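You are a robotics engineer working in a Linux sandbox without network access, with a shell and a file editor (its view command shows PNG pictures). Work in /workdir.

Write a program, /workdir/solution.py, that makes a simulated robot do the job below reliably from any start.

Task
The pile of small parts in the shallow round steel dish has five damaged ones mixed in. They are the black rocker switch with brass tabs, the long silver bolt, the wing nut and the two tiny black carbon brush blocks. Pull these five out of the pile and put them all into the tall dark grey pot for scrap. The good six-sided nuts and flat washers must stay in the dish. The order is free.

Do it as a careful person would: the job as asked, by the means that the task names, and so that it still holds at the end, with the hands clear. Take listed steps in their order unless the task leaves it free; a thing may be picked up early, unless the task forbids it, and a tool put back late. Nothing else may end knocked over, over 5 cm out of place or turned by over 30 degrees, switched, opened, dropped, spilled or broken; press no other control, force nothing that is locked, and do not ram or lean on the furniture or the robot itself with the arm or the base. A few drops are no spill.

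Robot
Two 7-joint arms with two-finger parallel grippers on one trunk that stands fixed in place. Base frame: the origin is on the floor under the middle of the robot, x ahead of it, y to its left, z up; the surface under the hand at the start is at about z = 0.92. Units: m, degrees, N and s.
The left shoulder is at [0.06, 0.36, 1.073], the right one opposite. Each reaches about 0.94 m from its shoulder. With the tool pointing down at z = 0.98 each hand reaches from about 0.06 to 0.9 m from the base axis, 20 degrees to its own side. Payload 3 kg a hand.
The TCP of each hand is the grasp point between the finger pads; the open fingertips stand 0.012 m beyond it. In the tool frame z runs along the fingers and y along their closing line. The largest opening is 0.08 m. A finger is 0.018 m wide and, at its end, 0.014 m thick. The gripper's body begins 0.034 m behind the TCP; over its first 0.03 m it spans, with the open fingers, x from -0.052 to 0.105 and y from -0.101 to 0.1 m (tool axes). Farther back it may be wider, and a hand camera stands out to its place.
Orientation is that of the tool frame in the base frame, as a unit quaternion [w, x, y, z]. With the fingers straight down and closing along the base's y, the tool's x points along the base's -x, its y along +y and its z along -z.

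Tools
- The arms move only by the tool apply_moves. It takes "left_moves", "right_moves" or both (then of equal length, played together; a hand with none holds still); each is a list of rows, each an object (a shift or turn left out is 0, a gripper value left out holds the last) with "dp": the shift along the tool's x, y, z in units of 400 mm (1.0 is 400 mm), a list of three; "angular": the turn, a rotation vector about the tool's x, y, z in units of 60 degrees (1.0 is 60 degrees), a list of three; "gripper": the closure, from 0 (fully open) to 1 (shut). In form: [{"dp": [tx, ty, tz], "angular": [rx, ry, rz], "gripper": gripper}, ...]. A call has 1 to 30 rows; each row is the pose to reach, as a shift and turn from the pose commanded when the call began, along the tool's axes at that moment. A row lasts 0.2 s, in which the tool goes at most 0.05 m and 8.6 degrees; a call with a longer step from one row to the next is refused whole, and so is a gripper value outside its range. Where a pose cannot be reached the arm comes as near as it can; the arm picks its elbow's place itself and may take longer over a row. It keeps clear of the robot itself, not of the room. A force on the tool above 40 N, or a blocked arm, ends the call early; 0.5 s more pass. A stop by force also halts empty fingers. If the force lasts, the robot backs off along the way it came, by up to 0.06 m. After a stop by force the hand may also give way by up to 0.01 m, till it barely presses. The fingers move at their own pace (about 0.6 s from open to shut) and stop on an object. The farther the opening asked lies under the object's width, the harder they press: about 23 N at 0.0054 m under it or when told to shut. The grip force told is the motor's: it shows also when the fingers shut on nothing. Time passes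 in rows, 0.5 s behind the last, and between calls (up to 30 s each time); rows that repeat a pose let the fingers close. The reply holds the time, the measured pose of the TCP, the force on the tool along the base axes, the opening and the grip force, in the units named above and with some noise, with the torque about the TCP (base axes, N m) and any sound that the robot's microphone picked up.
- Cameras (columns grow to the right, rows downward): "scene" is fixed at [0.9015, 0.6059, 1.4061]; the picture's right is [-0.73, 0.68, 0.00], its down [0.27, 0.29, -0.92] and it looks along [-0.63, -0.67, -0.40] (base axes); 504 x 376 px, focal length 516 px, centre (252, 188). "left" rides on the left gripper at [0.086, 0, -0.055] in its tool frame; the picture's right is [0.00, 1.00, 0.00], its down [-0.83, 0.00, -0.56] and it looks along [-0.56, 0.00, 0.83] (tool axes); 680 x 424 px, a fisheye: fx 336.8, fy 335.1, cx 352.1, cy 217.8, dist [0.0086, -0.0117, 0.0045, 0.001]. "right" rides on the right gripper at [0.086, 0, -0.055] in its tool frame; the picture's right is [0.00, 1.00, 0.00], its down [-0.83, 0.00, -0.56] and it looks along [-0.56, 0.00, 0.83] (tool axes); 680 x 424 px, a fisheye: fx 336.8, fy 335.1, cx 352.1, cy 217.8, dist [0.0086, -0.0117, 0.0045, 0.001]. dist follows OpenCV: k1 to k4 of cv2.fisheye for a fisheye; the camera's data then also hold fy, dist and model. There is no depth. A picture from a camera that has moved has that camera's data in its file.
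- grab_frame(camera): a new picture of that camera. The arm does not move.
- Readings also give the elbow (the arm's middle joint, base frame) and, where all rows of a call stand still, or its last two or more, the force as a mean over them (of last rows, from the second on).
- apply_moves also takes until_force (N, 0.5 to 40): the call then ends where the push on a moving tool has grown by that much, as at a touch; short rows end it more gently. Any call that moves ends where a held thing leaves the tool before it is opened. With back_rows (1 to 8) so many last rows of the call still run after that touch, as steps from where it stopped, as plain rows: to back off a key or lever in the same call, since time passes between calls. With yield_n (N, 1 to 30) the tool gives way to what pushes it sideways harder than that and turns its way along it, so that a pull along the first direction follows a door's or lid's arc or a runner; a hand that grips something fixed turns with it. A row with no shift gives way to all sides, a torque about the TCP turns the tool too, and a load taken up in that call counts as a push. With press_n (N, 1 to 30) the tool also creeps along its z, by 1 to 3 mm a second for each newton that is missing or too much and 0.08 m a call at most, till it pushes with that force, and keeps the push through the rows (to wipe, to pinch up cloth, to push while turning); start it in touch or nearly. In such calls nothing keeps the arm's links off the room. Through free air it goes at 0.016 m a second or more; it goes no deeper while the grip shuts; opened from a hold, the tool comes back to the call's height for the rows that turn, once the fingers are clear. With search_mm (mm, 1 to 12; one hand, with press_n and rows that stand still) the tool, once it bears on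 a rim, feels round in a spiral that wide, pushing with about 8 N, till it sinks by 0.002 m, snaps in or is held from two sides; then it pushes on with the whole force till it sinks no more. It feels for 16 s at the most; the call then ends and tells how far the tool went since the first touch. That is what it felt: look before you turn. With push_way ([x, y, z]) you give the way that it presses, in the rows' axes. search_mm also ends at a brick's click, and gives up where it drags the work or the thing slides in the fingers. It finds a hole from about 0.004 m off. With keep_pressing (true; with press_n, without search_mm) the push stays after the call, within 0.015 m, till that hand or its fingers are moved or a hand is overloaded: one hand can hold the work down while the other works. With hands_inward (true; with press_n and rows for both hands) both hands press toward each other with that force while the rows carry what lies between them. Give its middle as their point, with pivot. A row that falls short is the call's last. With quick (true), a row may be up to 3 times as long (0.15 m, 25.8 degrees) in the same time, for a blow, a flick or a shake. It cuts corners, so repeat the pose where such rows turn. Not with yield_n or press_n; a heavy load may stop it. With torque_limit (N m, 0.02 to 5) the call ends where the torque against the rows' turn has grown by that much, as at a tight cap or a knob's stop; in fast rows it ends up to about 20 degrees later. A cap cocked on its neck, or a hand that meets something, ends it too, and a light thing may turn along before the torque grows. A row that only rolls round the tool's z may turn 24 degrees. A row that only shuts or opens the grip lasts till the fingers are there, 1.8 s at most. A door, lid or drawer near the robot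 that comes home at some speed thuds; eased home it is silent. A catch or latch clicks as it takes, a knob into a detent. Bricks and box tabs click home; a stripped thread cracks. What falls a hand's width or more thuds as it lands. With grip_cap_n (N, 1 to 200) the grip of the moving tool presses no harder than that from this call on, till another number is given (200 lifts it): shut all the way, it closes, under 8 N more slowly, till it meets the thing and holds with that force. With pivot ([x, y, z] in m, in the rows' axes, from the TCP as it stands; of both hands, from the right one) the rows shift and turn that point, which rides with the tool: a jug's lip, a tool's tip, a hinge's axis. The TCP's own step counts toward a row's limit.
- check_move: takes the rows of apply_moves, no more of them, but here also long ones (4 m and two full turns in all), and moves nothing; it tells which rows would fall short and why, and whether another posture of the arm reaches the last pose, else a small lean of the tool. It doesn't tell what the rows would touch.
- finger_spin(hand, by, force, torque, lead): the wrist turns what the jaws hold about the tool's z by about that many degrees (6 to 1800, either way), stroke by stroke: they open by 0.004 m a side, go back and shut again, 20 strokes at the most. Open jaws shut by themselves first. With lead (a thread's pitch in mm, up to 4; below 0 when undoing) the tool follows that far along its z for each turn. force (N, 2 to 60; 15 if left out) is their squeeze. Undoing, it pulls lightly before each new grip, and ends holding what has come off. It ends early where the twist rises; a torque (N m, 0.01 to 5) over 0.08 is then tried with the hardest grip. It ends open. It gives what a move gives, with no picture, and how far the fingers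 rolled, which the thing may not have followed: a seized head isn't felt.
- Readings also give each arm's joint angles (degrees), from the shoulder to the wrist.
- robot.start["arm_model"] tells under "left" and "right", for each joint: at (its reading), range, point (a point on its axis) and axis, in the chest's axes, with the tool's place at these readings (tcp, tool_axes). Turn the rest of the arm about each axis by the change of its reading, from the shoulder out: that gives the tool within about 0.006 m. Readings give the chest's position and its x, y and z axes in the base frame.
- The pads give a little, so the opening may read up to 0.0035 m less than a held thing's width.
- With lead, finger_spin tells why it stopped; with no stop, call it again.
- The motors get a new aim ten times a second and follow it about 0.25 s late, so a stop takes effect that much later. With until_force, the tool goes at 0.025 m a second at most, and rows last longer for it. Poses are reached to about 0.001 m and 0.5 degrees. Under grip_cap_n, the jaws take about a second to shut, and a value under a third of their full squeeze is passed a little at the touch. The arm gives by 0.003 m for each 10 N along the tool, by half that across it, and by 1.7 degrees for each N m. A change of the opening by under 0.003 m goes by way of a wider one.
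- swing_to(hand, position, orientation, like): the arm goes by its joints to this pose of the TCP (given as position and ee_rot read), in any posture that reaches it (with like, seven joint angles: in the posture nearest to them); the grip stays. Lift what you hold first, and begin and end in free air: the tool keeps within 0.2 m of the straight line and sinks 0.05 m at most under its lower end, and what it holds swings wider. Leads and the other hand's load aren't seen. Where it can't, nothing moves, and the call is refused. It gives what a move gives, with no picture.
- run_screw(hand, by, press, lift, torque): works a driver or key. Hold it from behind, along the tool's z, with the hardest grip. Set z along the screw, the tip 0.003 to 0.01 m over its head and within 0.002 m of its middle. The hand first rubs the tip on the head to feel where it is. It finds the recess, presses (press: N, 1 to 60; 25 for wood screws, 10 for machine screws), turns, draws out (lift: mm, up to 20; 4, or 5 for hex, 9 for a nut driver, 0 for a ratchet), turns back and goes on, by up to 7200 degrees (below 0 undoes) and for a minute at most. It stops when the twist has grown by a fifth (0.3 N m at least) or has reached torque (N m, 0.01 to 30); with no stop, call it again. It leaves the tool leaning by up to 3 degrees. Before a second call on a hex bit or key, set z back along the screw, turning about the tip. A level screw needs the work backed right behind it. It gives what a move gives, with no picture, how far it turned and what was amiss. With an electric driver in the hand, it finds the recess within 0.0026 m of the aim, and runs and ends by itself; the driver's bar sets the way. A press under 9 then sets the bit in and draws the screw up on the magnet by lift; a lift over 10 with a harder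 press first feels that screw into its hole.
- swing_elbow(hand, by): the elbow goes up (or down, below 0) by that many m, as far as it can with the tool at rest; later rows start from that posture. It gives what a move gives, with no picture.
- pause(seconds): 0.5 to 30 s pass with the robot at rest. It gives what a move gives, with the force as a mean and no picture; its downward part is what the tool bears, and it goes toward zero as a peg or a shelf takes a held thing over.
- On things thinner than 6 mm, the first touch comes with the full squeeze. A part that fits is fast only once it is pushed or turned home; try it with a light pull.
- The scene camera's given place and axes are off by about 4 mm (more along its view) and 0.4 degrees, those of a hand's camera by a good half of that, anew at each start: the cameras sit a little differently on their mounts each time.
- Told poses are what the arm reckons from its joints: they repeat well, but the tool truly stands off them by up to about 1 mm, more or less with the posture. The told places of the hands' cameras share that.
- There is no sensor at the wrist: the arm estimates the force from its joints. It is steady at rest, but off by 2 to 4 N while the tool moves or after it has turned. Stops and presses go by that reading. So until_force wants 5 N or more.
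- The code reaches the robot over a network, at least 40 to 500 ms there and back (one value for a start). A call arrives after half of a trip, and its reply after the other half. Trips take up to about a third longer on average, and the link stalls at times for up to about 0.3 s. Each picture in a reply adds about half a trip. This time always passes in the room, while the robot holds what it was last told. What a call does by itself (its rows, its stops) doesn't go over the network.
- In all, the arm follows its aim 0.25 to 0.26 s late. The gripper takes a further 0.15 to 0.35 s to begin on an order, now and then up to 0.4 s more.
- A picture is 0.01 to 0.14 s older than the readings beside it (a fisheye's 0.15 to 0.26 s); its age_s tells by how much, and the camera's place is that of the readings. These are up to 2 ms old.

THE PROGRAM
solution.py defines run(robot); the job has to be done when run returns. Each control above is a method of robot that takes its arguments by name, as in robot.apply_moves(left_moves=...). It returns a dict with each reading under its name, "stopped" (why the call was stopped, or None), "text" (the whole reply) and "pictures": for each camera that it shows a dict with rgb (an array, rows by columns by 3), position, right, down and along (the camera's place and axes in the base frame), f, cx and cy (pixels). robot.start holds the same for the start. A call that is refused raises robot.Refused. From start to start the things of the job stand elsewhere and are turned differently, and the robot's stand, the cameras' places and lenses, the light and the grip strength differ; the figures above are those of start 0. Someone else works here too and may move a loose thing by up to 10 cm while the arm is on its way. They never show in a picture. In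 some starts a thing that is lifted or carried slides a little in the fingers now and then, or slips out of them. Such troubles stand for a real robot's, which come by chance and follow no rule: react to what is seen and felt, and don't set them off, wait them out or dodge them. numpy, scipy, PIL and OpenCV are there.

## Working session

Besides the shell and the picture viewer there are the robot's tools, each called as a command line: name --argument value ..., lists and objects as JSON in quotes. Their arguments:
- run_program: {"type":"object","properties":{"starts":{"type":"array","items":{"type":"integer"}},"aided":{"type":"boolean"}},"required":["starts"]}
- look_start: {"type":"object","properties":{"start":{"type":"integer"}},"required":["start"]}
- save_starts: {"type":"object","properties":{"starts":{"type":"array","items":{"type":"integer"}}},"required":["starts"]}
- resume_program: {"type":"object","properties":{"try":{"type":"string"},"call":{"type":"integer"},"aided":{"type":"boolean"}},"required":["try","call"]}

Start 0 reads:
clock: 0.0
left_position: [0.4737, 0.2437, 1.2916]
left_ee_rot: [0.001, -0.001, 1.0, 0.0]
left_ft_force: [0.0, 0.0, 0.0]
left_torque: [0.0, 0.0, 0.0]
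left_opening: 0.08
left_grip_force: 0.0
left_joint angles: [6.3, -21.5, 7.2, 108.5, 2.6, 92.8, 13.3]
left_elbow: [0.0191, 0.3542, 1.3971]
right_position: [0.4645, -0.2362, 1.2533]
right_ee_rot: [0.0, 0.0, 1.0, 0.0]
right_ft_force: [0.0, 0.0, 0.0]
right_torque: [0.0, 0.0, 0.0]
right_opening: 0.08
right_grip_force: 0.0
right_joint angles: [8.0, -24.1, 7.0, 116.5, 2.9, 87.5, 14.3]
right_elbow: [0.0051, -0.3579, 1.3949]
chest position: [-0.0002, -0.0, 1.0731]
chest axes: [[1.0, 0.0004, 0.0], [-0.0004, 1.0, 0.0], [0.0, 0.0, 1.0]]
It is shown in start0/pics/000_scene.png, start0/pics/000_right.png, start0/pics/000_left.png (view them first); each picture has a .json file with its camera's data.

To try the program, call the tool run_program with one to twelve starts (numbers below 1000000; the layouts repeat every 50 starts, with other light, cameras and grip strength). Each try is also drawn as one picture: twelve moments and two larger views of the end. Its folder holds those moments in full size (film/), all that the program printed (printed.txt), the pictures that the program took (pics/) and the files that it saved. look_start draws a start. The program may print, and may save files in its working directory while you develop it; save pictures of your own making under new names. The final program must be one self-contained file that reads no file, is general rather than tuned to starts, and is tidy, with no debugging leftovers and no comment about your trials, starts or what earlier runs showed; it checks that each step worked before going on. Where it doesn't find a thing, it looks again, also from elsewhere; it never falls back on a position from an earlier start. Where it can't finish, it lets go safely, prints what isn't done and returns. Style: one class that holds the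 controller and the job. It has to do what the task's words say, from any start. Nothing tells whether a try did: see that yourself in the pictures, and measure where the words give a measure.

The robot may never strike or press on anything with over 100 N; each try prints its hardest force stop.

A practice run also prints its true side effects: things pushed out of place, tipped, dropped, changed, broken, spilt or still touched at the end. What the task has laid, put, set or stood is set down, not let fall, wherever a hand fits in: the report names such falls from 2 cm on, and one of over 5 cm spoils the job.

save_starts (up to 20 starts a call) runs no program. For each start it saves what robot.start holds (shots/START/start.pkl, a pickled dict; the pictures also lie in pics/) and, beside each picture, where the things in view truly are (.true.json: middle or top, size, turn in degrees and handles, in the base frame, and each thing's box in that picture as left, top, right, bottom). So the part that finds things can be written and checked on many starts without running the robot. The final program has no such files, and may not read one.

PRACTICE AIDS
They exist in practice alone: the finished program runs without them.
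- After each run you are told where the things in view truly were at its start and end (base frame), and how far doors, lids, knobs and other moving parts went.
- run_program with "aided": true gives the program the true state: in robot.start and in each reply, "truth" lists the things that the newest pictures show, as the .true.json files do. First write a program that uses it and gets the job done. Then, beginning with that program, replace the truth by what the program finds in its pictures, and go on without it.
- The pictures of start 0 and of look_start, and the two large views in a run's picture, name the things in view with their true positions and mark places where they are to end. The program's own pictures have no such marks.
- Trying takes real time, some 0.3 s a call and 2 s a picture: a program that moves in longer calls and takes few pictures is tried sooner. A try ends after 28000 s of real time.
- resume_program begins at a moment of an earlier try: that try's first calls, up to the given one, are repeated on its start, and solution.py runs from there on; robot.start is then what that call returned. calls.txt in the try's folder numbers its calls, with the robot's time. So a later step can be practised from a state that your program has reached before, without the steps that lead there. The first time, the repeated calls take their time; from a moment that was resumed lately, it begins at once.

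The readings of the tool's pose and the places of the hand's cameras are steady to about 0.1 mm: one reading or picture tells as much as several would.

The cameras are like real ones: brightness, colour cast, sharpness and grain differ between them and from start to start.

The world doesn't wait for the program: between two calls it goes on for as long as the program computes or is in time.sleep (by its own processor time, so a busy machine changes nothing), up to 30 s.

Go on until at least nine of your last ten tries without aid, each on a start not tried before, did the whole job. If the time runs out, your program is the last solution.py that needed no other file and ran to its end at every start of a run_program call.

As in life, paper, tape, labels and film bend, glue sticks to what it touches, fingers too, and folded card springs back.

```bash
cd /workdir; ls -laR . | head -50; cat start0/pics/*.json; nproc; free -g; python3 -V; pip list 2>/dev/null
```

```text
.:
total 16
drwxr-xr-x  4 agent agent 4096 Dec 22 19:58 .
drwxr-xr-x 22 root  root  4096 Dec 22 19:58 ..
drwxr-xr-x  2 agent agent 4096 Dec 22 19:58 pics
drwxr-xr-x  3 agent agent 4096 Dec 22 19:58 start0

./pics:
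total 8
drwxr-xr-x 2 agent agent 4096 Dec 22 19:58 .
drwxr-xr-x 4 agent agent 4096 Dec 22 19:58 ..

./start0:
total 12
drwxr-xr-x 3 agent agent 4096 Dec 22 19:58 .
drwxr-xr-x 4 agent agent 4096 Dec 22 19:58 ..
drwxr-xr-x 2 agent agent 4096 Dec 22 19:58 pics

./start0/pics:
total 1148
drwxr-xr-x 2 agent agent   4096 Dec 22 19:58 .
drwxr-xr-x 3 agent agent   4096 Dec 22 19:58 ..
-rw-r--r-- 1 agent agent    267 Jan  1  1970 000_left.json
-rw-r--r-- 1 agent agent 420653 Jan  1  1970 000_left.png
-rw-r--r-- 1 agent agent    271 Jan  1  1970 000_right.json
-rw-r--r-- 1 agent agent 429142 Jan  1  1970 000_right.png
-rw-r--r-- 1 agent agent    198 Jan  1  1970 000_scene.json
-rw-r--r-- 1 agent agent 300256 Jan  1  1970 000_scene.png
{"position": [0.3881, 0.2436, 1.3449], "right": [-0.001, 1.0, -0.0002], "down": [0.8258, 0.001, 0.564], "along": [0.564, 0.0003, -0.8258], "f": 336.8, "cx": 352.1, "cy": 217.8, "fy": 335.1, "dist": [0.0086, -0.0117, 0.0045, 0.001], "model": "fisheye", "age_s": 0.183}{"position": [0.3791, -0.2365, 1.3076], "right": [0.0006, 1.0, 0.0007], "down": [0.8268, -0.0008, 0.5624], "along": [0.5624, 0.0002, -0.8268], "f": 336.8, "cx": 352.1, "cy": 217.8, "fy": 335.1, "dist": [0.0086, -0.0117, 0.0045, 0.001], "model": "fisheye", "age_s": 0.239}{"position": [0.9015, 0.6059, 1.4061], "right": [-0.7308, 0.6826, 0.0], "down": [0.2712, 0.2903, -0.9177], "along": [-0.6265, -0.6706, -0.3973], "f": 516.5, "cx": 252.0, "cy": 188.0, "age_s": 0.101}2
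               total        used        free      shared  buff/cache   available
Mem:               3           0           3           0           0           3
Swap:              0           0           0
Python 3.13.15
```

View /workdir/start0/pics/000_scene.png

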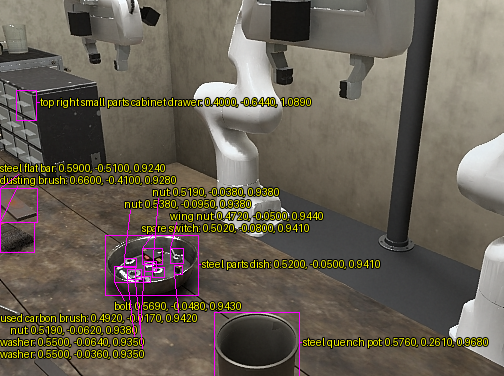

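View /workdir/start0/pics/000_right.png

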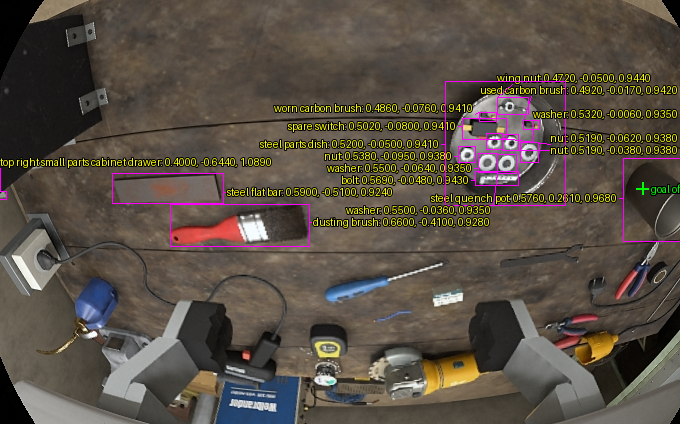

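View /workdir/start0/pics/000_left.png

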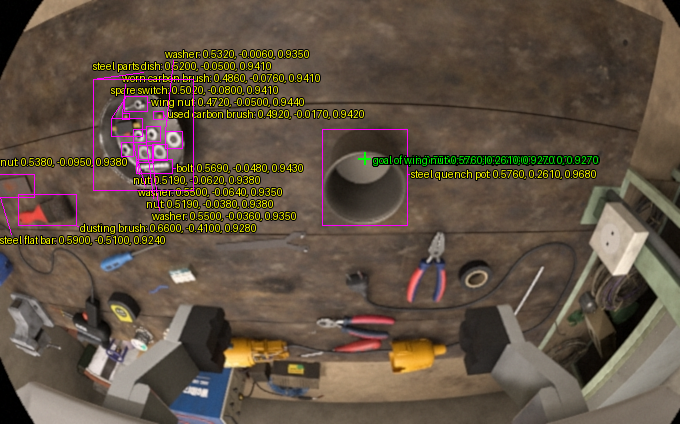

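save_starts --starts '[0,1,2,3,4,5,6,7,8,9,10,11,12,13,14,15,16,17,18,19]'

```text
shots/0: start.pkl, pics/000_scene.true.json, pics/000_right.true.json, pics/000_left.true.json
shots/1: start.pkl, pics/000_scene.true.json, pics/000_right.true.json, pics/000_left.true.json
shots/2: start.pkl, pics/000_scene.true.json, pics/000_right.true.json, pics/000_left.true.json
shots/3: start.pkl, pics/000_scene.true.json, pics/000_right.true.json, pics/000_left.true.json
shots/4: start.pkl, pics/000_scene.true.json, pics/000_right.true.json, pics/000_left.true.json
shots/5: start.pkl, pics/000_scene.true.json, pics/000_right.true.json, pics/000_left.true.json
shots/6: start.pkl, pics/000_scene.true.json, pics/000_right.true.json, pics/000_left.true.json
shots/7: start.pkl, pics/000_scene.true.json, pics/000_right.true.json, pics/000_left.true.json
shots/8: start.pkl, pics/000_scene.true.json, pics/000_right.true.json, pics/000_left.true.json
shots/9: start.pkl, pics/000_scene.true.json, pics/000_right.true.json, pics/000_left.true.json
shots/10: start.pkl, pics/000_scene.true.json, pics/000_right.true.json, pics/000_left.true.json
shots/11: start.pkl, pics/000_scene.true.json, pics/000_right.true.json, pics/000_left.true.json
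shots/12: start.pkl, pics/000_scene.true.json, pics/000_right.true.json, pics/000_left.true.json
shots/13: start.pkl, pics/000_scene.true.json, pics/000_right.true.json, pics/000_left.true.json
shots/14: start.pkl, pics/000_scene.true.json, pics/000_right.true.json, pics/000_left.true.json
shots/15: start.pkl, pics/000_scene.true.json, pics/000_right.true.json, pics/000_left.true.json
shots/16: start.pkl, pics/000_scene.true.json, pics/000_right.true.json, pics/000_left.true.json
shots/17: start.pkl, pics/000_scene.true.json, pics/000_right.true.json, pics/000_left.true.json
shots/18: start.pkl, pics/000_scene.true.json, pics/000_right.true.json, pics/000_left.true.json
shots/19: start.pkl, pics/000_scene.true.json, pics/000_right.true.json, pics/000_left.true.json
```

```bash
cd /workdir; python3 -c "
import importlib
for m in ['numpy','scipy','PIL','cv2','torch','sklearn','skimage','matplotlib','numba','mujoco','jax']:
    try:
        x=importlib.import_module(m); print(m,x.__version__)
    except Exception as e: print(m,'NO')
"; which gcc g++ cc clang; lscpu | head -40
```

```text
numpy 2.3.5
scipy 1.16.1
PIL 12.3.0
cv2 4.12.0
torch NO
sklearn NO
skimage NO
matplotlib NO
numba NO
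mujoco 3.10.0
jax NOwhich: no gcc in (/usr/local/sbin:/usr/local/bin:/usr/sbin:/usr/bin:/sbin:/bin)
which: no g++ in (/usr/local/sbin:/usr/local/bin:/usr/sbin:/usr/bin:/sbin:/bin)
which: no cc in (/usr/local/sbin:/usr/local/bin:/usr/sbin:/usr/bin:/sbin:/bin)
which: no clang in (/usr/local/sbin:/usr/local/bin:/usr/sbin:/usr/bin:/sbin:/bin)
bash: lscpu: command not found
```

```bash
cd /workdir; cat > truth.py <<'E'
import json,glob,sys,pickle
def things(s):
    out=[]
    for c in ['right','left','scene']:
        for t in json.load(open(f'shots/{s}/pics/000_{c}.true.json'))['things']:
            if not any(t['name']==o['name'] and t['centre']==o['centre'] for o in out): out.append(t)
    return out
if __name__=='__main__':
  for s in sys.argv[1:]:
    d=pickle.load(open(f'shots/{s}/start.pkl','rb'))
    print('==',s,d['left_position'],d['right_position'],d['chest position'],d['chest axes'][0], d['pictures']['scene']['position'])
    for t in sorted(things(s),key=lambda t:t['name']):
        print('  ',t['name'],t['centre'],t.get('size'),t.get('yaw'),t.get('tilt'),t.get('foot_top_z'))
E
python3 truth.py 0 1 2 3 4 5 6 7
```

```text
== 0 [0.4737, 0.2437, 1.2916] [0.4645, -0.2362, 1.2533] [-0.0002, -0.0, 1.0731] [1.0, 0.0004, 0.0] [0.9015 0.6059 1.4061]
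   bolt [0.569, -0.048, 0.943] [0.058, 0.02, 0.017] 88.0 0 [0.934, 0.951]
   dusting brush [0.66, -0.41, 0.928] [0.22, 0.051, 0.017] 98.0 0 [0.92, 0.937]
   nut [0.538, -0.095, 0.938] [0.019, 0.016, 0.008] 90.0 0 [0.934, 0.942]
   nut [0.519, -0.062, 0.938] [0.019, 0.016, 0.008] 90.0 0 [0.934, 0.942]
   nut [0.519, -0.038, 0.938] [0.019, 0.016, 0.008] 90.0 0 [0.934, 0.942]
   spare switch [0.502, -0.08, 0.941] [0.054, 0.018, 0.014] 90.0 0 [0.934, 0.948]
   steel flat bar [0.59, -0.51, 0.924] [0.18, 0.04, 0.008] 90.0 0 [0.92, 0.928]
   steel parts dish [0.52, -0.05, 0.941] [0.15, 0.146, 0.042] 90.0 0 [0.92, 0.962]
   steel quench pot [0.576, 0.261, 0.968] [0.096, 0.094, 0.095] 11.0 0 [0.92, 1.015]
   top right small parts cabinet drawer [0.4, -0.644, 1.089] None None None None
   used carbon brush [0.492, -0.017, 0.942] [0.014, 0.006, 0.016] 90.0 0 [0.934, 0.95]
   washer [0.55, -0.064, 0.935] [0.024, 0.024, 0.003] 90.0 0 [0.934, 0.937]
   washer [0.55, -0.036, 0.935] [0.024, 0.024, 0.003] 90.0 0 [0.934, 0.937]
   washer [0.532, -0.006, 0.935] [0.024, 0.024, 0.003] 90.0 0 [0.934, 0.937]
   wing nut [0.472, -0.05, 0.944] [0.038, 0.012, 0.019] 90.0 0 [0.934, 0.953]
   worn carbon brush [0.486, -0.076, 0.941] [0.014, 0.006, 0.015] 91.0 0 [0.934, 0.949]
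== 1 [0.4791, 0.2283, 1.2878] [0.4911, -0.2602, 1.3055] [-0.0001, 0.0001, 1.0728] [1.0, 0.0004, 0.0] [1.1042 0.2288 1.3486]
   bolt [0.569, -0.048, 0.943] [0.058, 0.02, 0.017] 88.0 0 [0.934, 0.951]
   dusting brush [0.66, -0.41, 0.928] [0.22, 0.051, 0.017] 98.0 0 [0.92, 0.937]
   nut [0.538, -0.095, 0.938] [0.019, 0.016, 0.008] 90.0 0 [0.934, 0.942]
   nut [0.519, -0.062, 0.938] [0.019, 0.016, 0.008] 90.0 0 [0.934, 0.942]
   nut [0.519, -0.038, 0.938] [0.019, 0.016, 0.008] 90.0 0 [0.934, 0.942]
   spare switch [0.502, -0.08, 0.941] [0.054, 0.018, 0.014] 90.0 0 [0.934, 0.948]
   spare switch rocker [0.513, -0.08, 0.941] None None None None
   steel parts dish [0.52, -0.05, 0.941] [0.15, 0.146, 0.042] 90.0 0 [0.92, 0.962]
   steel quench pot [0.35, 0.255, 0.968] [0.096, 0.094, 0.095] -2.0 0 [0.92, 1.015]
   top right small parts cabinet drawer [0.4, -0.644, 1.089] None None None None
   used carbon brush [0.492, -0.017, 0.942] [0.014, 0.006, 0.016] 90.0 0 [0.934, 0.95]
   washer [0.55, -0.064, 0.935] [0.024, 0.024, 0.003] 90.0 0 [0.934, 0.937]
   washer [0.532, -0.006, 0.935] [0.024, 0.024, 0.003] 90.0 0 [0.934, 0.937]
   washer [0.55, -0.036, 0.935] [0.024, 0.024, 0.003] 90.0 0 [0.934, 0.937]
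   wing nut [0.472, -0.05, 0.944] [0.038, 0.012, 0.019] 90.0 0 [0.934, 0.953]
   worn carbon brush [0.486, -0.076, 0.941] [0.014, 0.006, 0.015] 91.0 0 [0.934, 0.949]
== 2 [0.5466, 0.1832, 1.3127] [0.5104, -0.2338, 1.3121] [0.0, 0.0, 1.0731] [1.0, 0.0004, 0.0] [ 0.0937 -0.6957  1.31  ]
   bolt [0.519, -0.048, 0.943] [0.058, 0.02, 0.017] 88.0 0 [0.934, 0.951]
   dusting brush [0.61, -0.41, 0.928] [0.22, 0.051, 0.017] 98.0 0 [0.92, 0.937]
   nut [0.488, -0.095, 0.938] [0.019, 0.016, 0.008] 90.0 0 [0.934, 0.942]
   nut [0.469, -0.062, 0.938] [0.019, 0.016, 0.008] 90.0 0 [0.934, 0.942]
   nut [0.469, -0.038, 0.938] [0.019, 0.016, 0.008] 90.0 0 [0.934, 0.942]
   pin spanner [0.681, 0.093, 0.924] [0.166, 0.04, 0.009] 96.0 0 [0.92, 0.929]
   spare switch [0.452, -0.08, 0.941] [0.054, 0.018, 0.014] 90.0 0 [0.934, 0.948]
   spare switch rocker [0.463, -0.08, 0.941] None None None None
   steel parts dish [0.47, -0.05, 0.941] [0.15, 0.146, 0.042] 90.0 0 [0.92, 0.962]
   steel quench pot [0.466, 0.315, 0.968] [0.096, 0.094, 0.095] -62.0 0 [0.92, 1.015]
   used carbon brush [0.442, -0.017, 0.942] [0.014, 0.006, 0.016] 90.0 0 [0.934, 0.95]
   washer [0.5, -0.064, 0.935] [0.024, 0.024, 0.003] 90.0 0 [0.934, 0.937]
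   washer [0.5, -0.036, 0.935] [0.024, 0.024, 0.003] 90.0 0 [0.934, 0.937]
   washer [0.482, -0.006, 0.935] [0.024, 0.024, 0.003] 90.0 0 [0.934, 0.937]
   wing nut [0.422, -0.05, 0.944] [0.038, 0.012, 0.019] 90.0 0 [0.934, 0.953]
   worn carbon brush [0.436, -0.076, 0.941] [0.014, 0.006, 0.015] 91.0 0 [0.934, 0.949]
== 3 [0.5004, 0.1585, 1.3287] [0.5127, -0.3606, 1.317] [0.0001, 0.0, 1.073] [1.0, 0.0004, 0.0] [ 0.8364 -0.721   1.3388]
   bolt [0.569, -0.098, 0.943] [0.058, 0.02, 0.017] 88.0 0 [0.934, 0.951]
   dusting brush [0.66, -0.46, 0.928] [0.22, 0.051, 0.017] 98.0 0 [0.92, 0.937]
   nut [0.538, -0.145, 0.938] [0.019, 0.016, 0.008] 90.0 0 [0.934, 0.942]
   spare switch [0.502, -0.13, 0.941] [0.054, 0.018, 0.014] 90.0 0 [0.934, 0.948]
   spare switch rocker [0.513, -0.13, 0.941] None None None None
   steel flat bar [0.59, -0.56, 0.924] [0.18, 0.04, 0.008] 90.0 0 [0.92, 0.928]
   steel quench pot [0.529, 0.107, 0.968] [0.096, 0.094, 0.095] -67.0 0 [0.92, 1.015]
   top right small parts cabinet drawer [0.4, -0.694, 1.089] None None None None
   used carbon brush [0.492, -0.067, 0.942] [0.014, 0.006, 0.016] 90.0 0 [0.934, 0.95]
   washer [0.532, -0.056, 0.935] [0.024, 0.024, 0.003] 90.0 0 [0.934, 0.937]
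   wing nut [0.472, -0.1, 0.944] [0.038, 0.012, 0.019] 90.0 0 [0.934, 0.953]
   worn carbon brush [0.486, -0.126, 0.941] [0.014, 0.006, 0.015] 91.0 0 [0.934, 0.949]
== 4 [0.606, 0.2484, 1.2563] [0.4605, -0.2491, 1.3026] [-0.0, 0.0, 1.0729] [1.0, 0.0004, 0.0] [1.1304 0.1551 1.3926]
   bolt [0.519, -0.048, 0.943] [0.058, 0.02, 0.017] 88.0 0 [0.934, 0.951]
   combination pliers [0.732, 0.394, 0.929] [0.165, 0.047, 0.018] -2.0 0 [0.92, 0.938]
   combination pliers handle [0.747, 0.366, 0.929] None None None None
   grinder plug [0.76, 0.259, 0.933] [0.037, 0.027, 0.063] 110.0 93 [0.916, 0.951]
   insulating tape [0.75, 0.47, 0.929] [0.062, 0.062, 0.019] 90.0 0 [0.92, 0.939]
   nut [0.488, -0.095, 0.938] [0.019, 0.016, 0.008] 90.0 0 [0.934, 0.942]
   nut [0.469, -0.062, 0.938] [0.019, 0.016, 0.008] 90.0 0 [0.934, 0.942]
   pin spanner [0.681, 0.093, 0.924] [0.166, 0.04, 0.009] 96.0 0 [0.92, 0.929]
   spare switch [0.452, -0.08, 0.941] [0.054, 0.018, 0.014] 90.0 0 [0.934, 0.948]
   spare switch rocker [0.463, -0.08, 0.941] None None None None
   steel parts dish [0.47, -0.05, 0.941] [0.15, 0.146, 0.042] 90.0 0 [0.92, 0.962]
   steel quench pot [0.482, 0.103, 0.968] [0.096, 0.094, 0.095] -60.0 0 [0.92, 1.015]
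   used carbon brush [0.442, -0.017, 0.942] [0.014, 0.006, 0.016] 90.0 0 [0.934, 0.95]
   washer [0.5, -0.064, 0.935] [0.024, 0.024, 0.003] 90.0 0 [0.934, 0.937]
   wing nut [0.422, -0.05, 0.944] [0.038, 0.012, 0.019] 90.0 0 [0.934, 0.953]
   worn carbon brush [0.436, -0.076, 0.941] [0.014, 0.006, 0.015] 91.0 0 [0.934, 0.949]
== 5 [0.4629, 0.1457, 1.3269] [0.5868, -0.2747, 1.2525] [0.0001, 0.0001, 1.073] [1.0, 0.0, 0.0] [ 1.136  -0.3469  1.2648]
   bolt [0.519, -0.048, 0.943] [0.058, 0.02, 0.017] 88.0 0 [0.934, 0.951]
   brush box flap [0.75, -0.075, 0.936] None None None None
   dusting brush [0.61, -0.41, 0.928] [0.22, 0.051, 0.017] 98.0 0 [0.92, 0.937]
   flat screwdriver [0.708, -0.183, 0.93] [0.207, 0.027, 0.024] -70.0 13 [0.914, 0.946]
   nut [0.488, -0.095, 0.938] [0.019, 0.016, 0.008] 90.0 0 [0.934, 0.942]
   nut [0.469, -0.062, 0.938] [0.019, 0.016, 0.008] 90.0 0 [0.934, 0.942]
   spare switch [0.452, -0.08, 0.941] [0.054, 0.018, 0.014] 90.0 0 [0.934, 0.948]
   spare switch rocker [0.462, -0.081, 0.941] None None None None
   steel flat bar [0.54, -0.51, 0.924] [0.18, 0.04, 0.008] 90.0 0 [0.92, 0.928]
   steel parts dish [0.47, -0.05, 0.941] [0.15, 0.146, 0.042] 90.0 0 [0.92, 0.962]
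   steel quench pot [0.613, 0.236, 0.968] [0.096, 0.094, 0.095] 104.0 0 [0.92, 1.015]
   used carbon brush [0.442, -0.017, 0.942] [0.014, 0.006, 0.016] 90.0 0 [0.934, 0.95]
   washer [0.5, -0.064, 0.935] [0.024, 0.024, 0.003] 90.0 0 [0.934, 0.937]
   washer [0.5, -0.036, 0.935] [0.024, 0.024, 0.003] 90.0 0 [0.934, 0.937]
   wing nut [0.422, -0.05, 0.944] [0.038, 0.012, 0.019] 90.0 0 [0.934, 0.953]
   worn carbon brush [0.436, -0.077, 0.941] [0.014, 0.006, 0.015] 91.0 0 [0.934, 0.949]
== 6 [0.4722, 0.1123, 1.3092] [0.4764, -0.255, 1.3025] [-0.0001, -0.0001, 1.0732] [1.0, 0.0004, 0.0] [ 0.7789 -0.6311  1.2993]
   bolt [0.519, -0.098, 0.943] [0.058, 0.02, 0.017] 88.0 0 [0.934, 0.951]
   dusting brush [0.61, -0.46, 0.928] [0.22, 0.051, 0.017] 98.0 0 [0.92, 0.937]
   nut [0.488, -0.145, 0.938] [0.019, 0.016, 0.008] 90.0 0 [0.934, 0.942]
   nut [0.469, -0.112, 0.938] [0.019, 0.016, 0.008] 90.0 0 [0.934, 0.942]
   nut [0.469, -0.088, 0.938] [0.019, 0.016, 0.008] 90.0 0 [0.934, 0.942]
   pin spanner [0.681, 0.043, 0.924] [0.166, 0.04, 0.009] 96.0 0 [0.92, 0.929]
   spare switch [0.452, -0.13, 0.941] [0.054, 0.018, 0.014] 90.0 0 [0.934, 0.948]
   spare switch rocker [0.463, -0.13, 0.941] None None None None
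   steel parts dish [0.47, -0.1, 0.941] [0.15, 0.146, 0.042] 90.0 0 [0.92, 0.962]
   steel quench pot [0.494, 0.119, 0.968] [0.096, 0.094, 0.095] -97.0 0 [0.92, 1.015]
   used carbon brush [0.442, -0.067, 0.942] [0.014, 0.006, 0.016] 90.0 0 [0.934, 0.95]
   washer [0.5, -0.114, 0.935] [0.024, 0.024, 0.003] 90.0 0 [0.934, 0.937]
   washer [0.5, -0.086, 0.935] [0.024, 0.024, 0.003] 90.0 0 [0.934, 0.937]
   washer [0.482, -0.056, 0.935] [0.024, 0.024, 0.003] 90.0 0 [0.934, 0.937]
   wing nut [0.422, -0.1, 0.944] [0.038, 0.012, 0.019] 90.0 0 [0.934, 0.953]
   worn carbon brush [0.436, -0.126, 0.941] [0.014, 0.006, 0.015] 91.0 0 [0.934, 0.949]
== 7 [0.5629, 0.1158, 1.2655] [0.5198, -0.4042, 1.3103] [0.0001, -0.0, 1.073] [1.0, 0.0004, 0.0] [ 0.6434 -0.8588  1.3731]
   bolt [0.669, -0.198, 0.943] [0.058, 0.02, 0.017] 88.0 0 [0.934, 0.951]
   nut [0.638, -0.245, 0.938] [0.019, 0.016, 0.008] 90.0 0 [0.934, 0.942]
   nut [0.619, -0.212, 0.938] [0.019, 0.016, 0.008] 90.0 0 [0.934, 0.942]
   nut [0.619, -0.188, 0.938] [0.019, 0.016, 0.008] 90.0 0 [0.934, 0.942]
   spare switch [0.602, -0.23, 0.941] [0.054, 0.018, 0.014] 90.0 0 [0.934, 0.948]
   spare switch rocker [0.613, -0.23, 0.941] None None None None
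   steel parts dish [0.62, -0.2, 0.941] [0.15, 0.146, 0.042] 90.0 0 [0.92, 0.962]
   steel quench pot [0.666, 0.18, 0.968] [0.096, 0.094, 0.095] -92.0 0 [0.92, 1.015]
   used carbon brush [0.592, -0.167, 0.942] [0.014, 0.006, 0.016] 90.0 0 [0.934, 0.95]
   washer [0.632, -0.156, 0.935] [0.024, 0.024, 0.003] 90.0 0 [0.934, 0.937]
   washer [0.65, -0.214, 0.935] [0.024, 0.024, 0.003] 90.0 0 [0.934, 0.937]
   wing nut [0.572, -0.2, 0.944] [0.038, 0.012, 0.019] 90.0 0 [0.934, 0.953]
   worn carbon brush [0.586, -0.226, 0.941] [0.014, 0.006, 0.015] 91.0 0 [0.934, 0.949]
```

```bash
cd /workdir; mkdir -p v; python3 -c "
import cv2,numpy as np
ims=[cv2.imread(f'shots/{s}/pics/000_right.png') for s in range(1,10)]
cv2.imwrite('v/a.png',np.vstack([np.hstack(ims[i*3:i*3+3]) for i in range(3)]))
ims=[cv2.imread(f'shots/{s}/pics/000_scene.png') for s in range(1,13)]
cv2.imwrite('v/b.png',np.vstack([np.hstack(ims[i*4:i*4+4]) for i in range(3)]))
"
```

```text
(no output)
```

View /workdir/v/a.png

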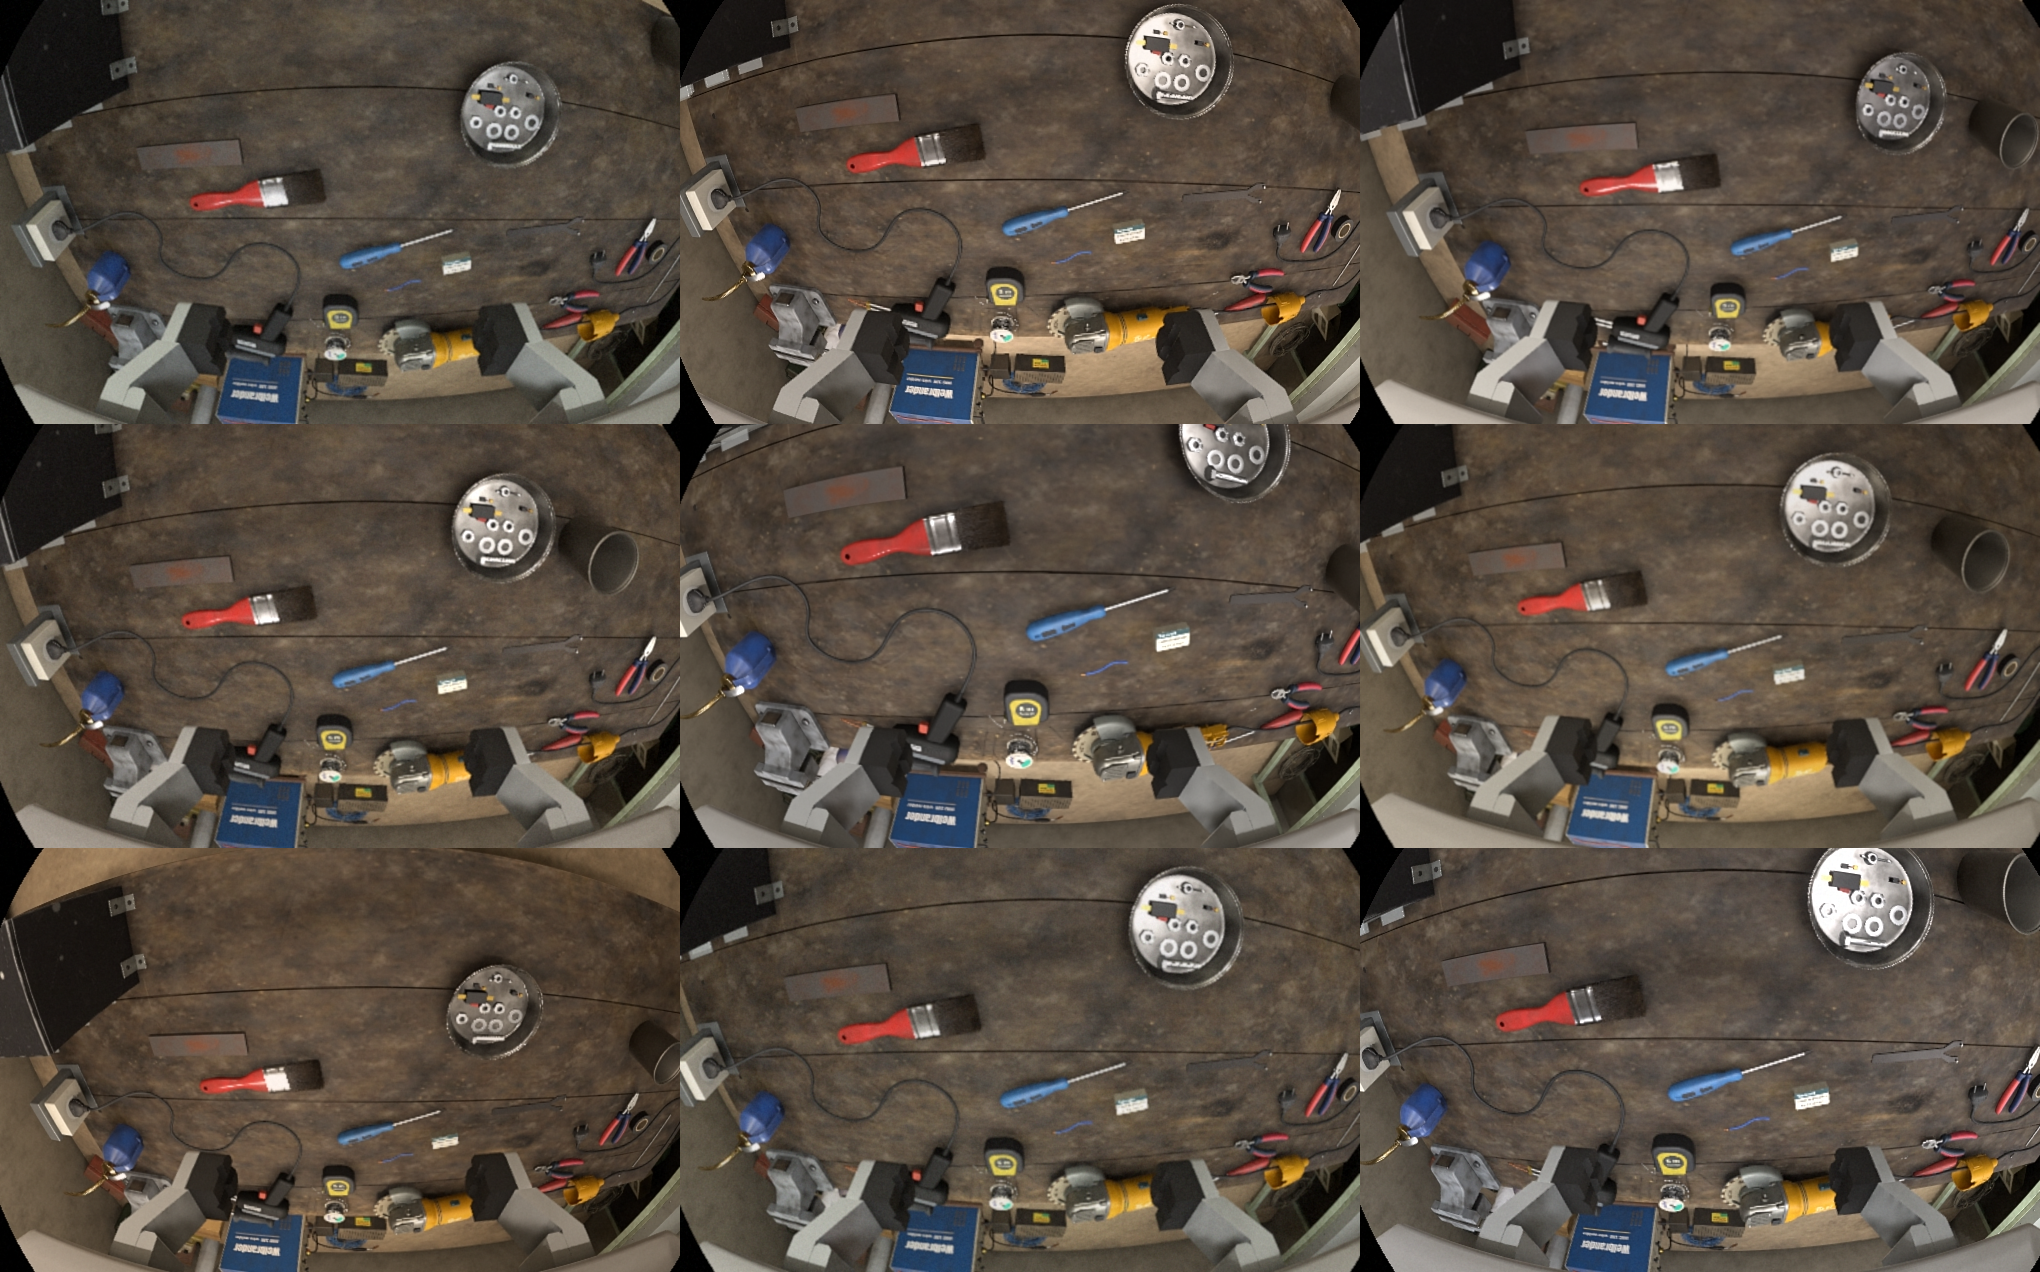

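View /workdir/v/b.png

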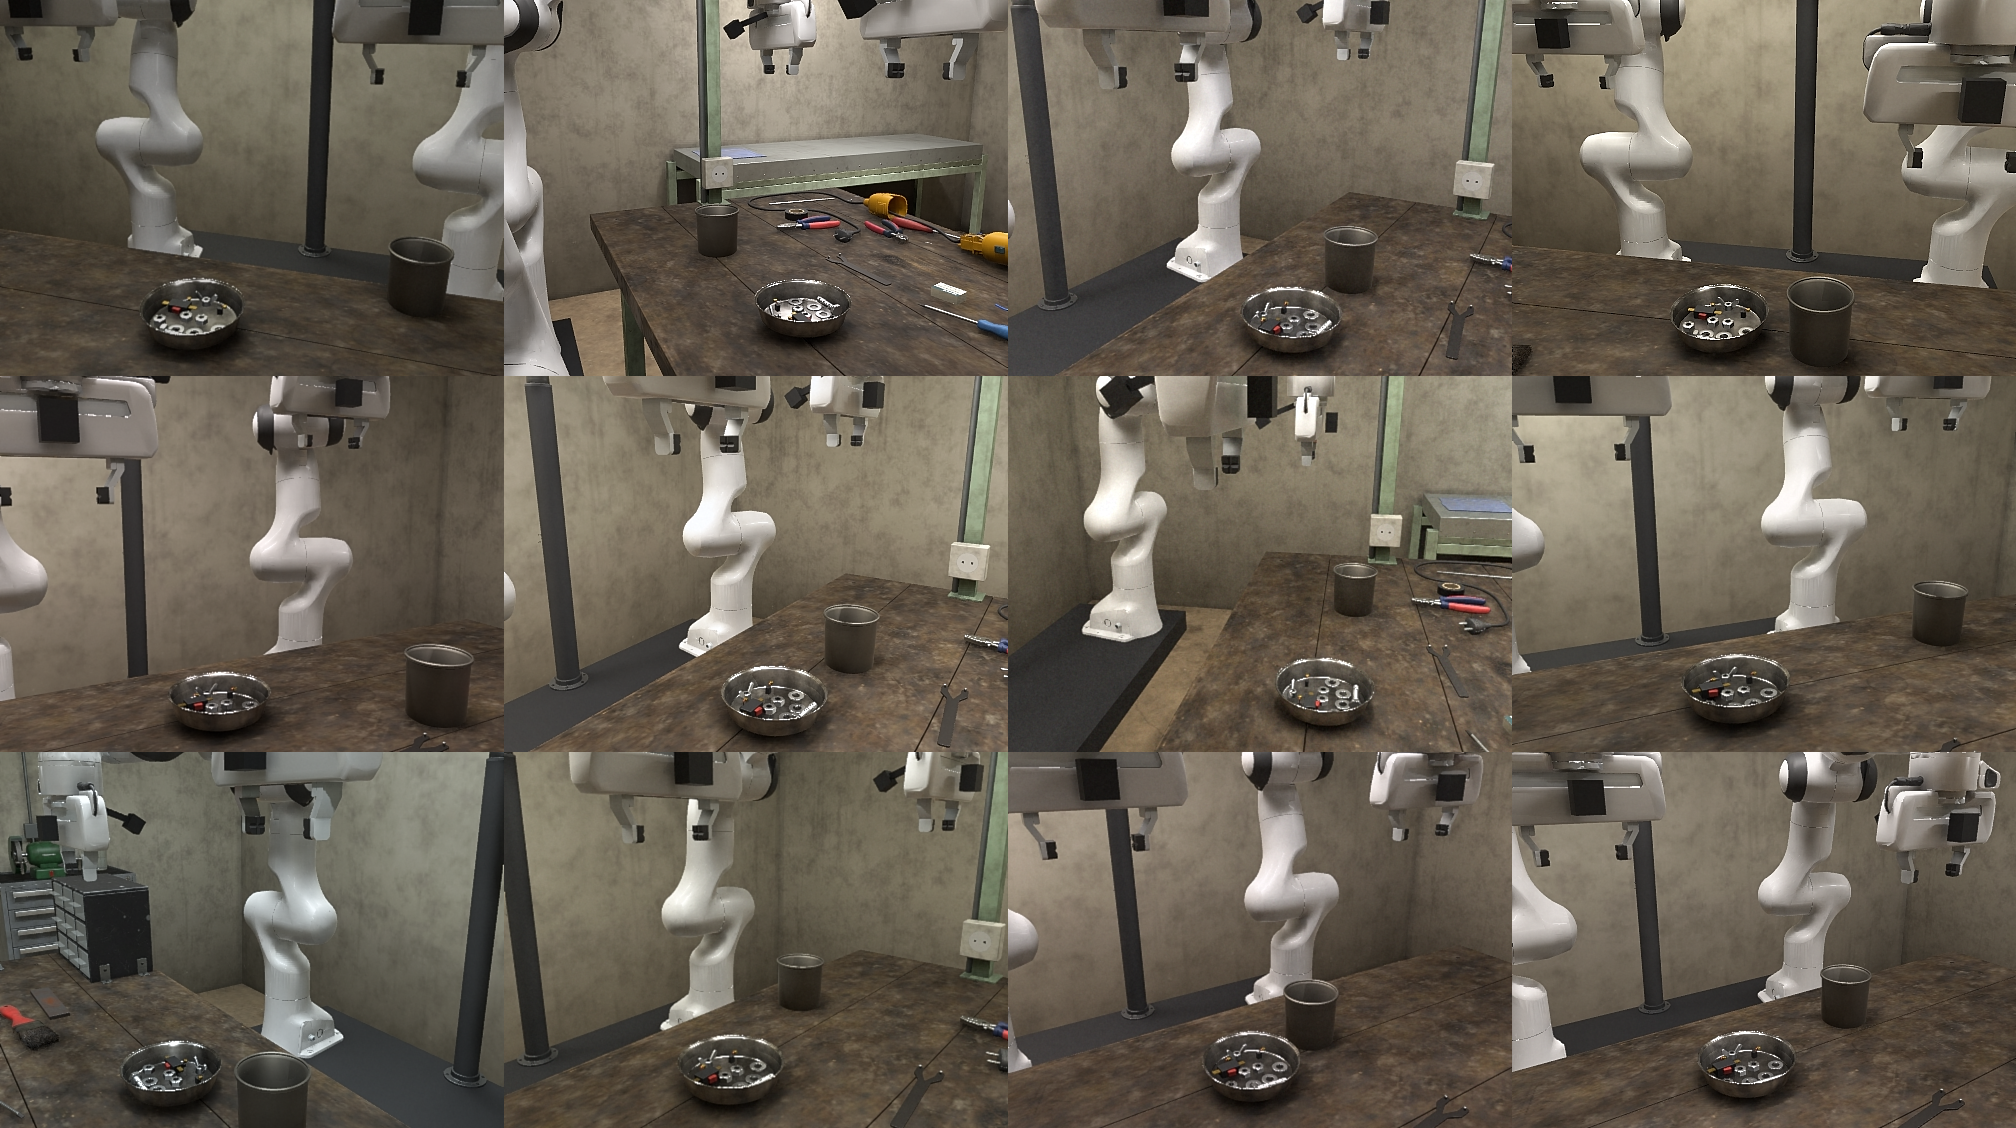

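save_starts --starts '[20,21,22,23,24,25,26,27,28,29,30,31,32,33,34,35,36,37,38,39]'

```text
shots/20: start.pkl, pics/000_scene.true.json, pics/000_right.true.json, pics/000_left.true.json
shots/21: start.pkl, pics/000_scene.true.json, pics/000_right.true.json, pics/000_left.true.json
shots/22: start.pkl, pics/000_scene.true.json, pics/000_right.true.json, pics/000_left.true.json
shots/23: start.pkl, pics/000_scene.true.json, pics/000_right.true.json, pics/000_left.true.json
shots/24: start.pkl, pics/000_scene.true.json, pics/000_right.true.json, pics/000_left.true.json
shots/25: start.pkl, pics/000_scene.true.json, pics/000_right.true.json, pics/000_left.true.json
shots/26: start.pkl, pics/000_scene.true.json, pics/000_right.true.json, pics/000_left.true.json
shots/27: start.pkl, pics/000_scene.true.json, pics/000_right.true.json, pics/000_left.true.json
shots/28: start.pkl, pics/000_scene.true.json, pics/000_right.true.json, pics/000_left.true.json
shots/29: start.pkl, pics/000_scene.true.json, pics/000_right.true.json, pics/000_left.true.json
shots/30: start.pkl, pics/000_scene.true.json, pics/000_right.true.json, pics/000_left.true.json
shots/31: start.pkl, pics/000_scene.true.json, pics/000_right.true.json, pics/000_left.true.json
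shots/32: start.pkl, pics/000_scene.true.json, pics/000_right.true.json, pics/000_left.true.json
shots/33: start.pkl, pics/000_scene.true.json, pics/000_right.true.json, pics/000_left.true.json
shots/34: start.pkl, pics/000_scene.true.json, pics/000_right.true.json, pics/000_left.true.json
shots/35: start.pkl, pics/000_scene.true.json, pics/000_right.true.json, pics/000_left.true.json
shots/36: start.pkl, pics/000_scene.true.json, pics/000_right.true.json, pics/000_left.true.json
shots/37: start.pkl, pics/000_scene.true.json, pics/000_right.true.json, pics/000_left.true.json
shots/38: start.pkl, pics/000_scene.true.json, pics/000_right.true.json, pics/000_left.true.json
shots/39: start.pkl, pics/000_scene.true.json, pics/000_right.true.json, pics/000_left.true.json
```

save_starts --starts '[40,41,42,43,44,45,46,47,48,49]'

```text
shots/40: start.pkl, pics/000_scene.true.json, pics/000_right.true.json, pics/000_left.true.json
shots/41: start.pkl, pics/000_scene.true.json, pics/000_right.true.json, pics/000_left.true.json
shots/42: start.pkl, pics/000_scene.true.json, pics/000_right.true.json, pics/000_left.true.json
shots/43: start.pkl, pics/000_scene.true.json, pics/000_right.true.json, pics/000_left.true.json
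shots/44: start.pkl, pics/000_scene.true.json, pics/000_right.true.json, pics/000_left.true.json
shots/45: start.pkl, pics/000_scene.true.json, pics/000_right.true.json, pics/000_left.true.json
shots/46: start.pkl, pics/000_scene.true.json, pics/000_right.true.json, pics/000_left.true.json
shots/47: start.pkl, pics/000_scene.true.json, pics/000_right.true.json, pics/000_left.true.json
shots/48: start.pkl, pics/000_scene.true.json, pics/000_right.true.json, pics/000_left.true.json
shots/49: start.pkl, pics/000_scene.true.json, pics/000_right.true.json, pics/000_left.true.json
```

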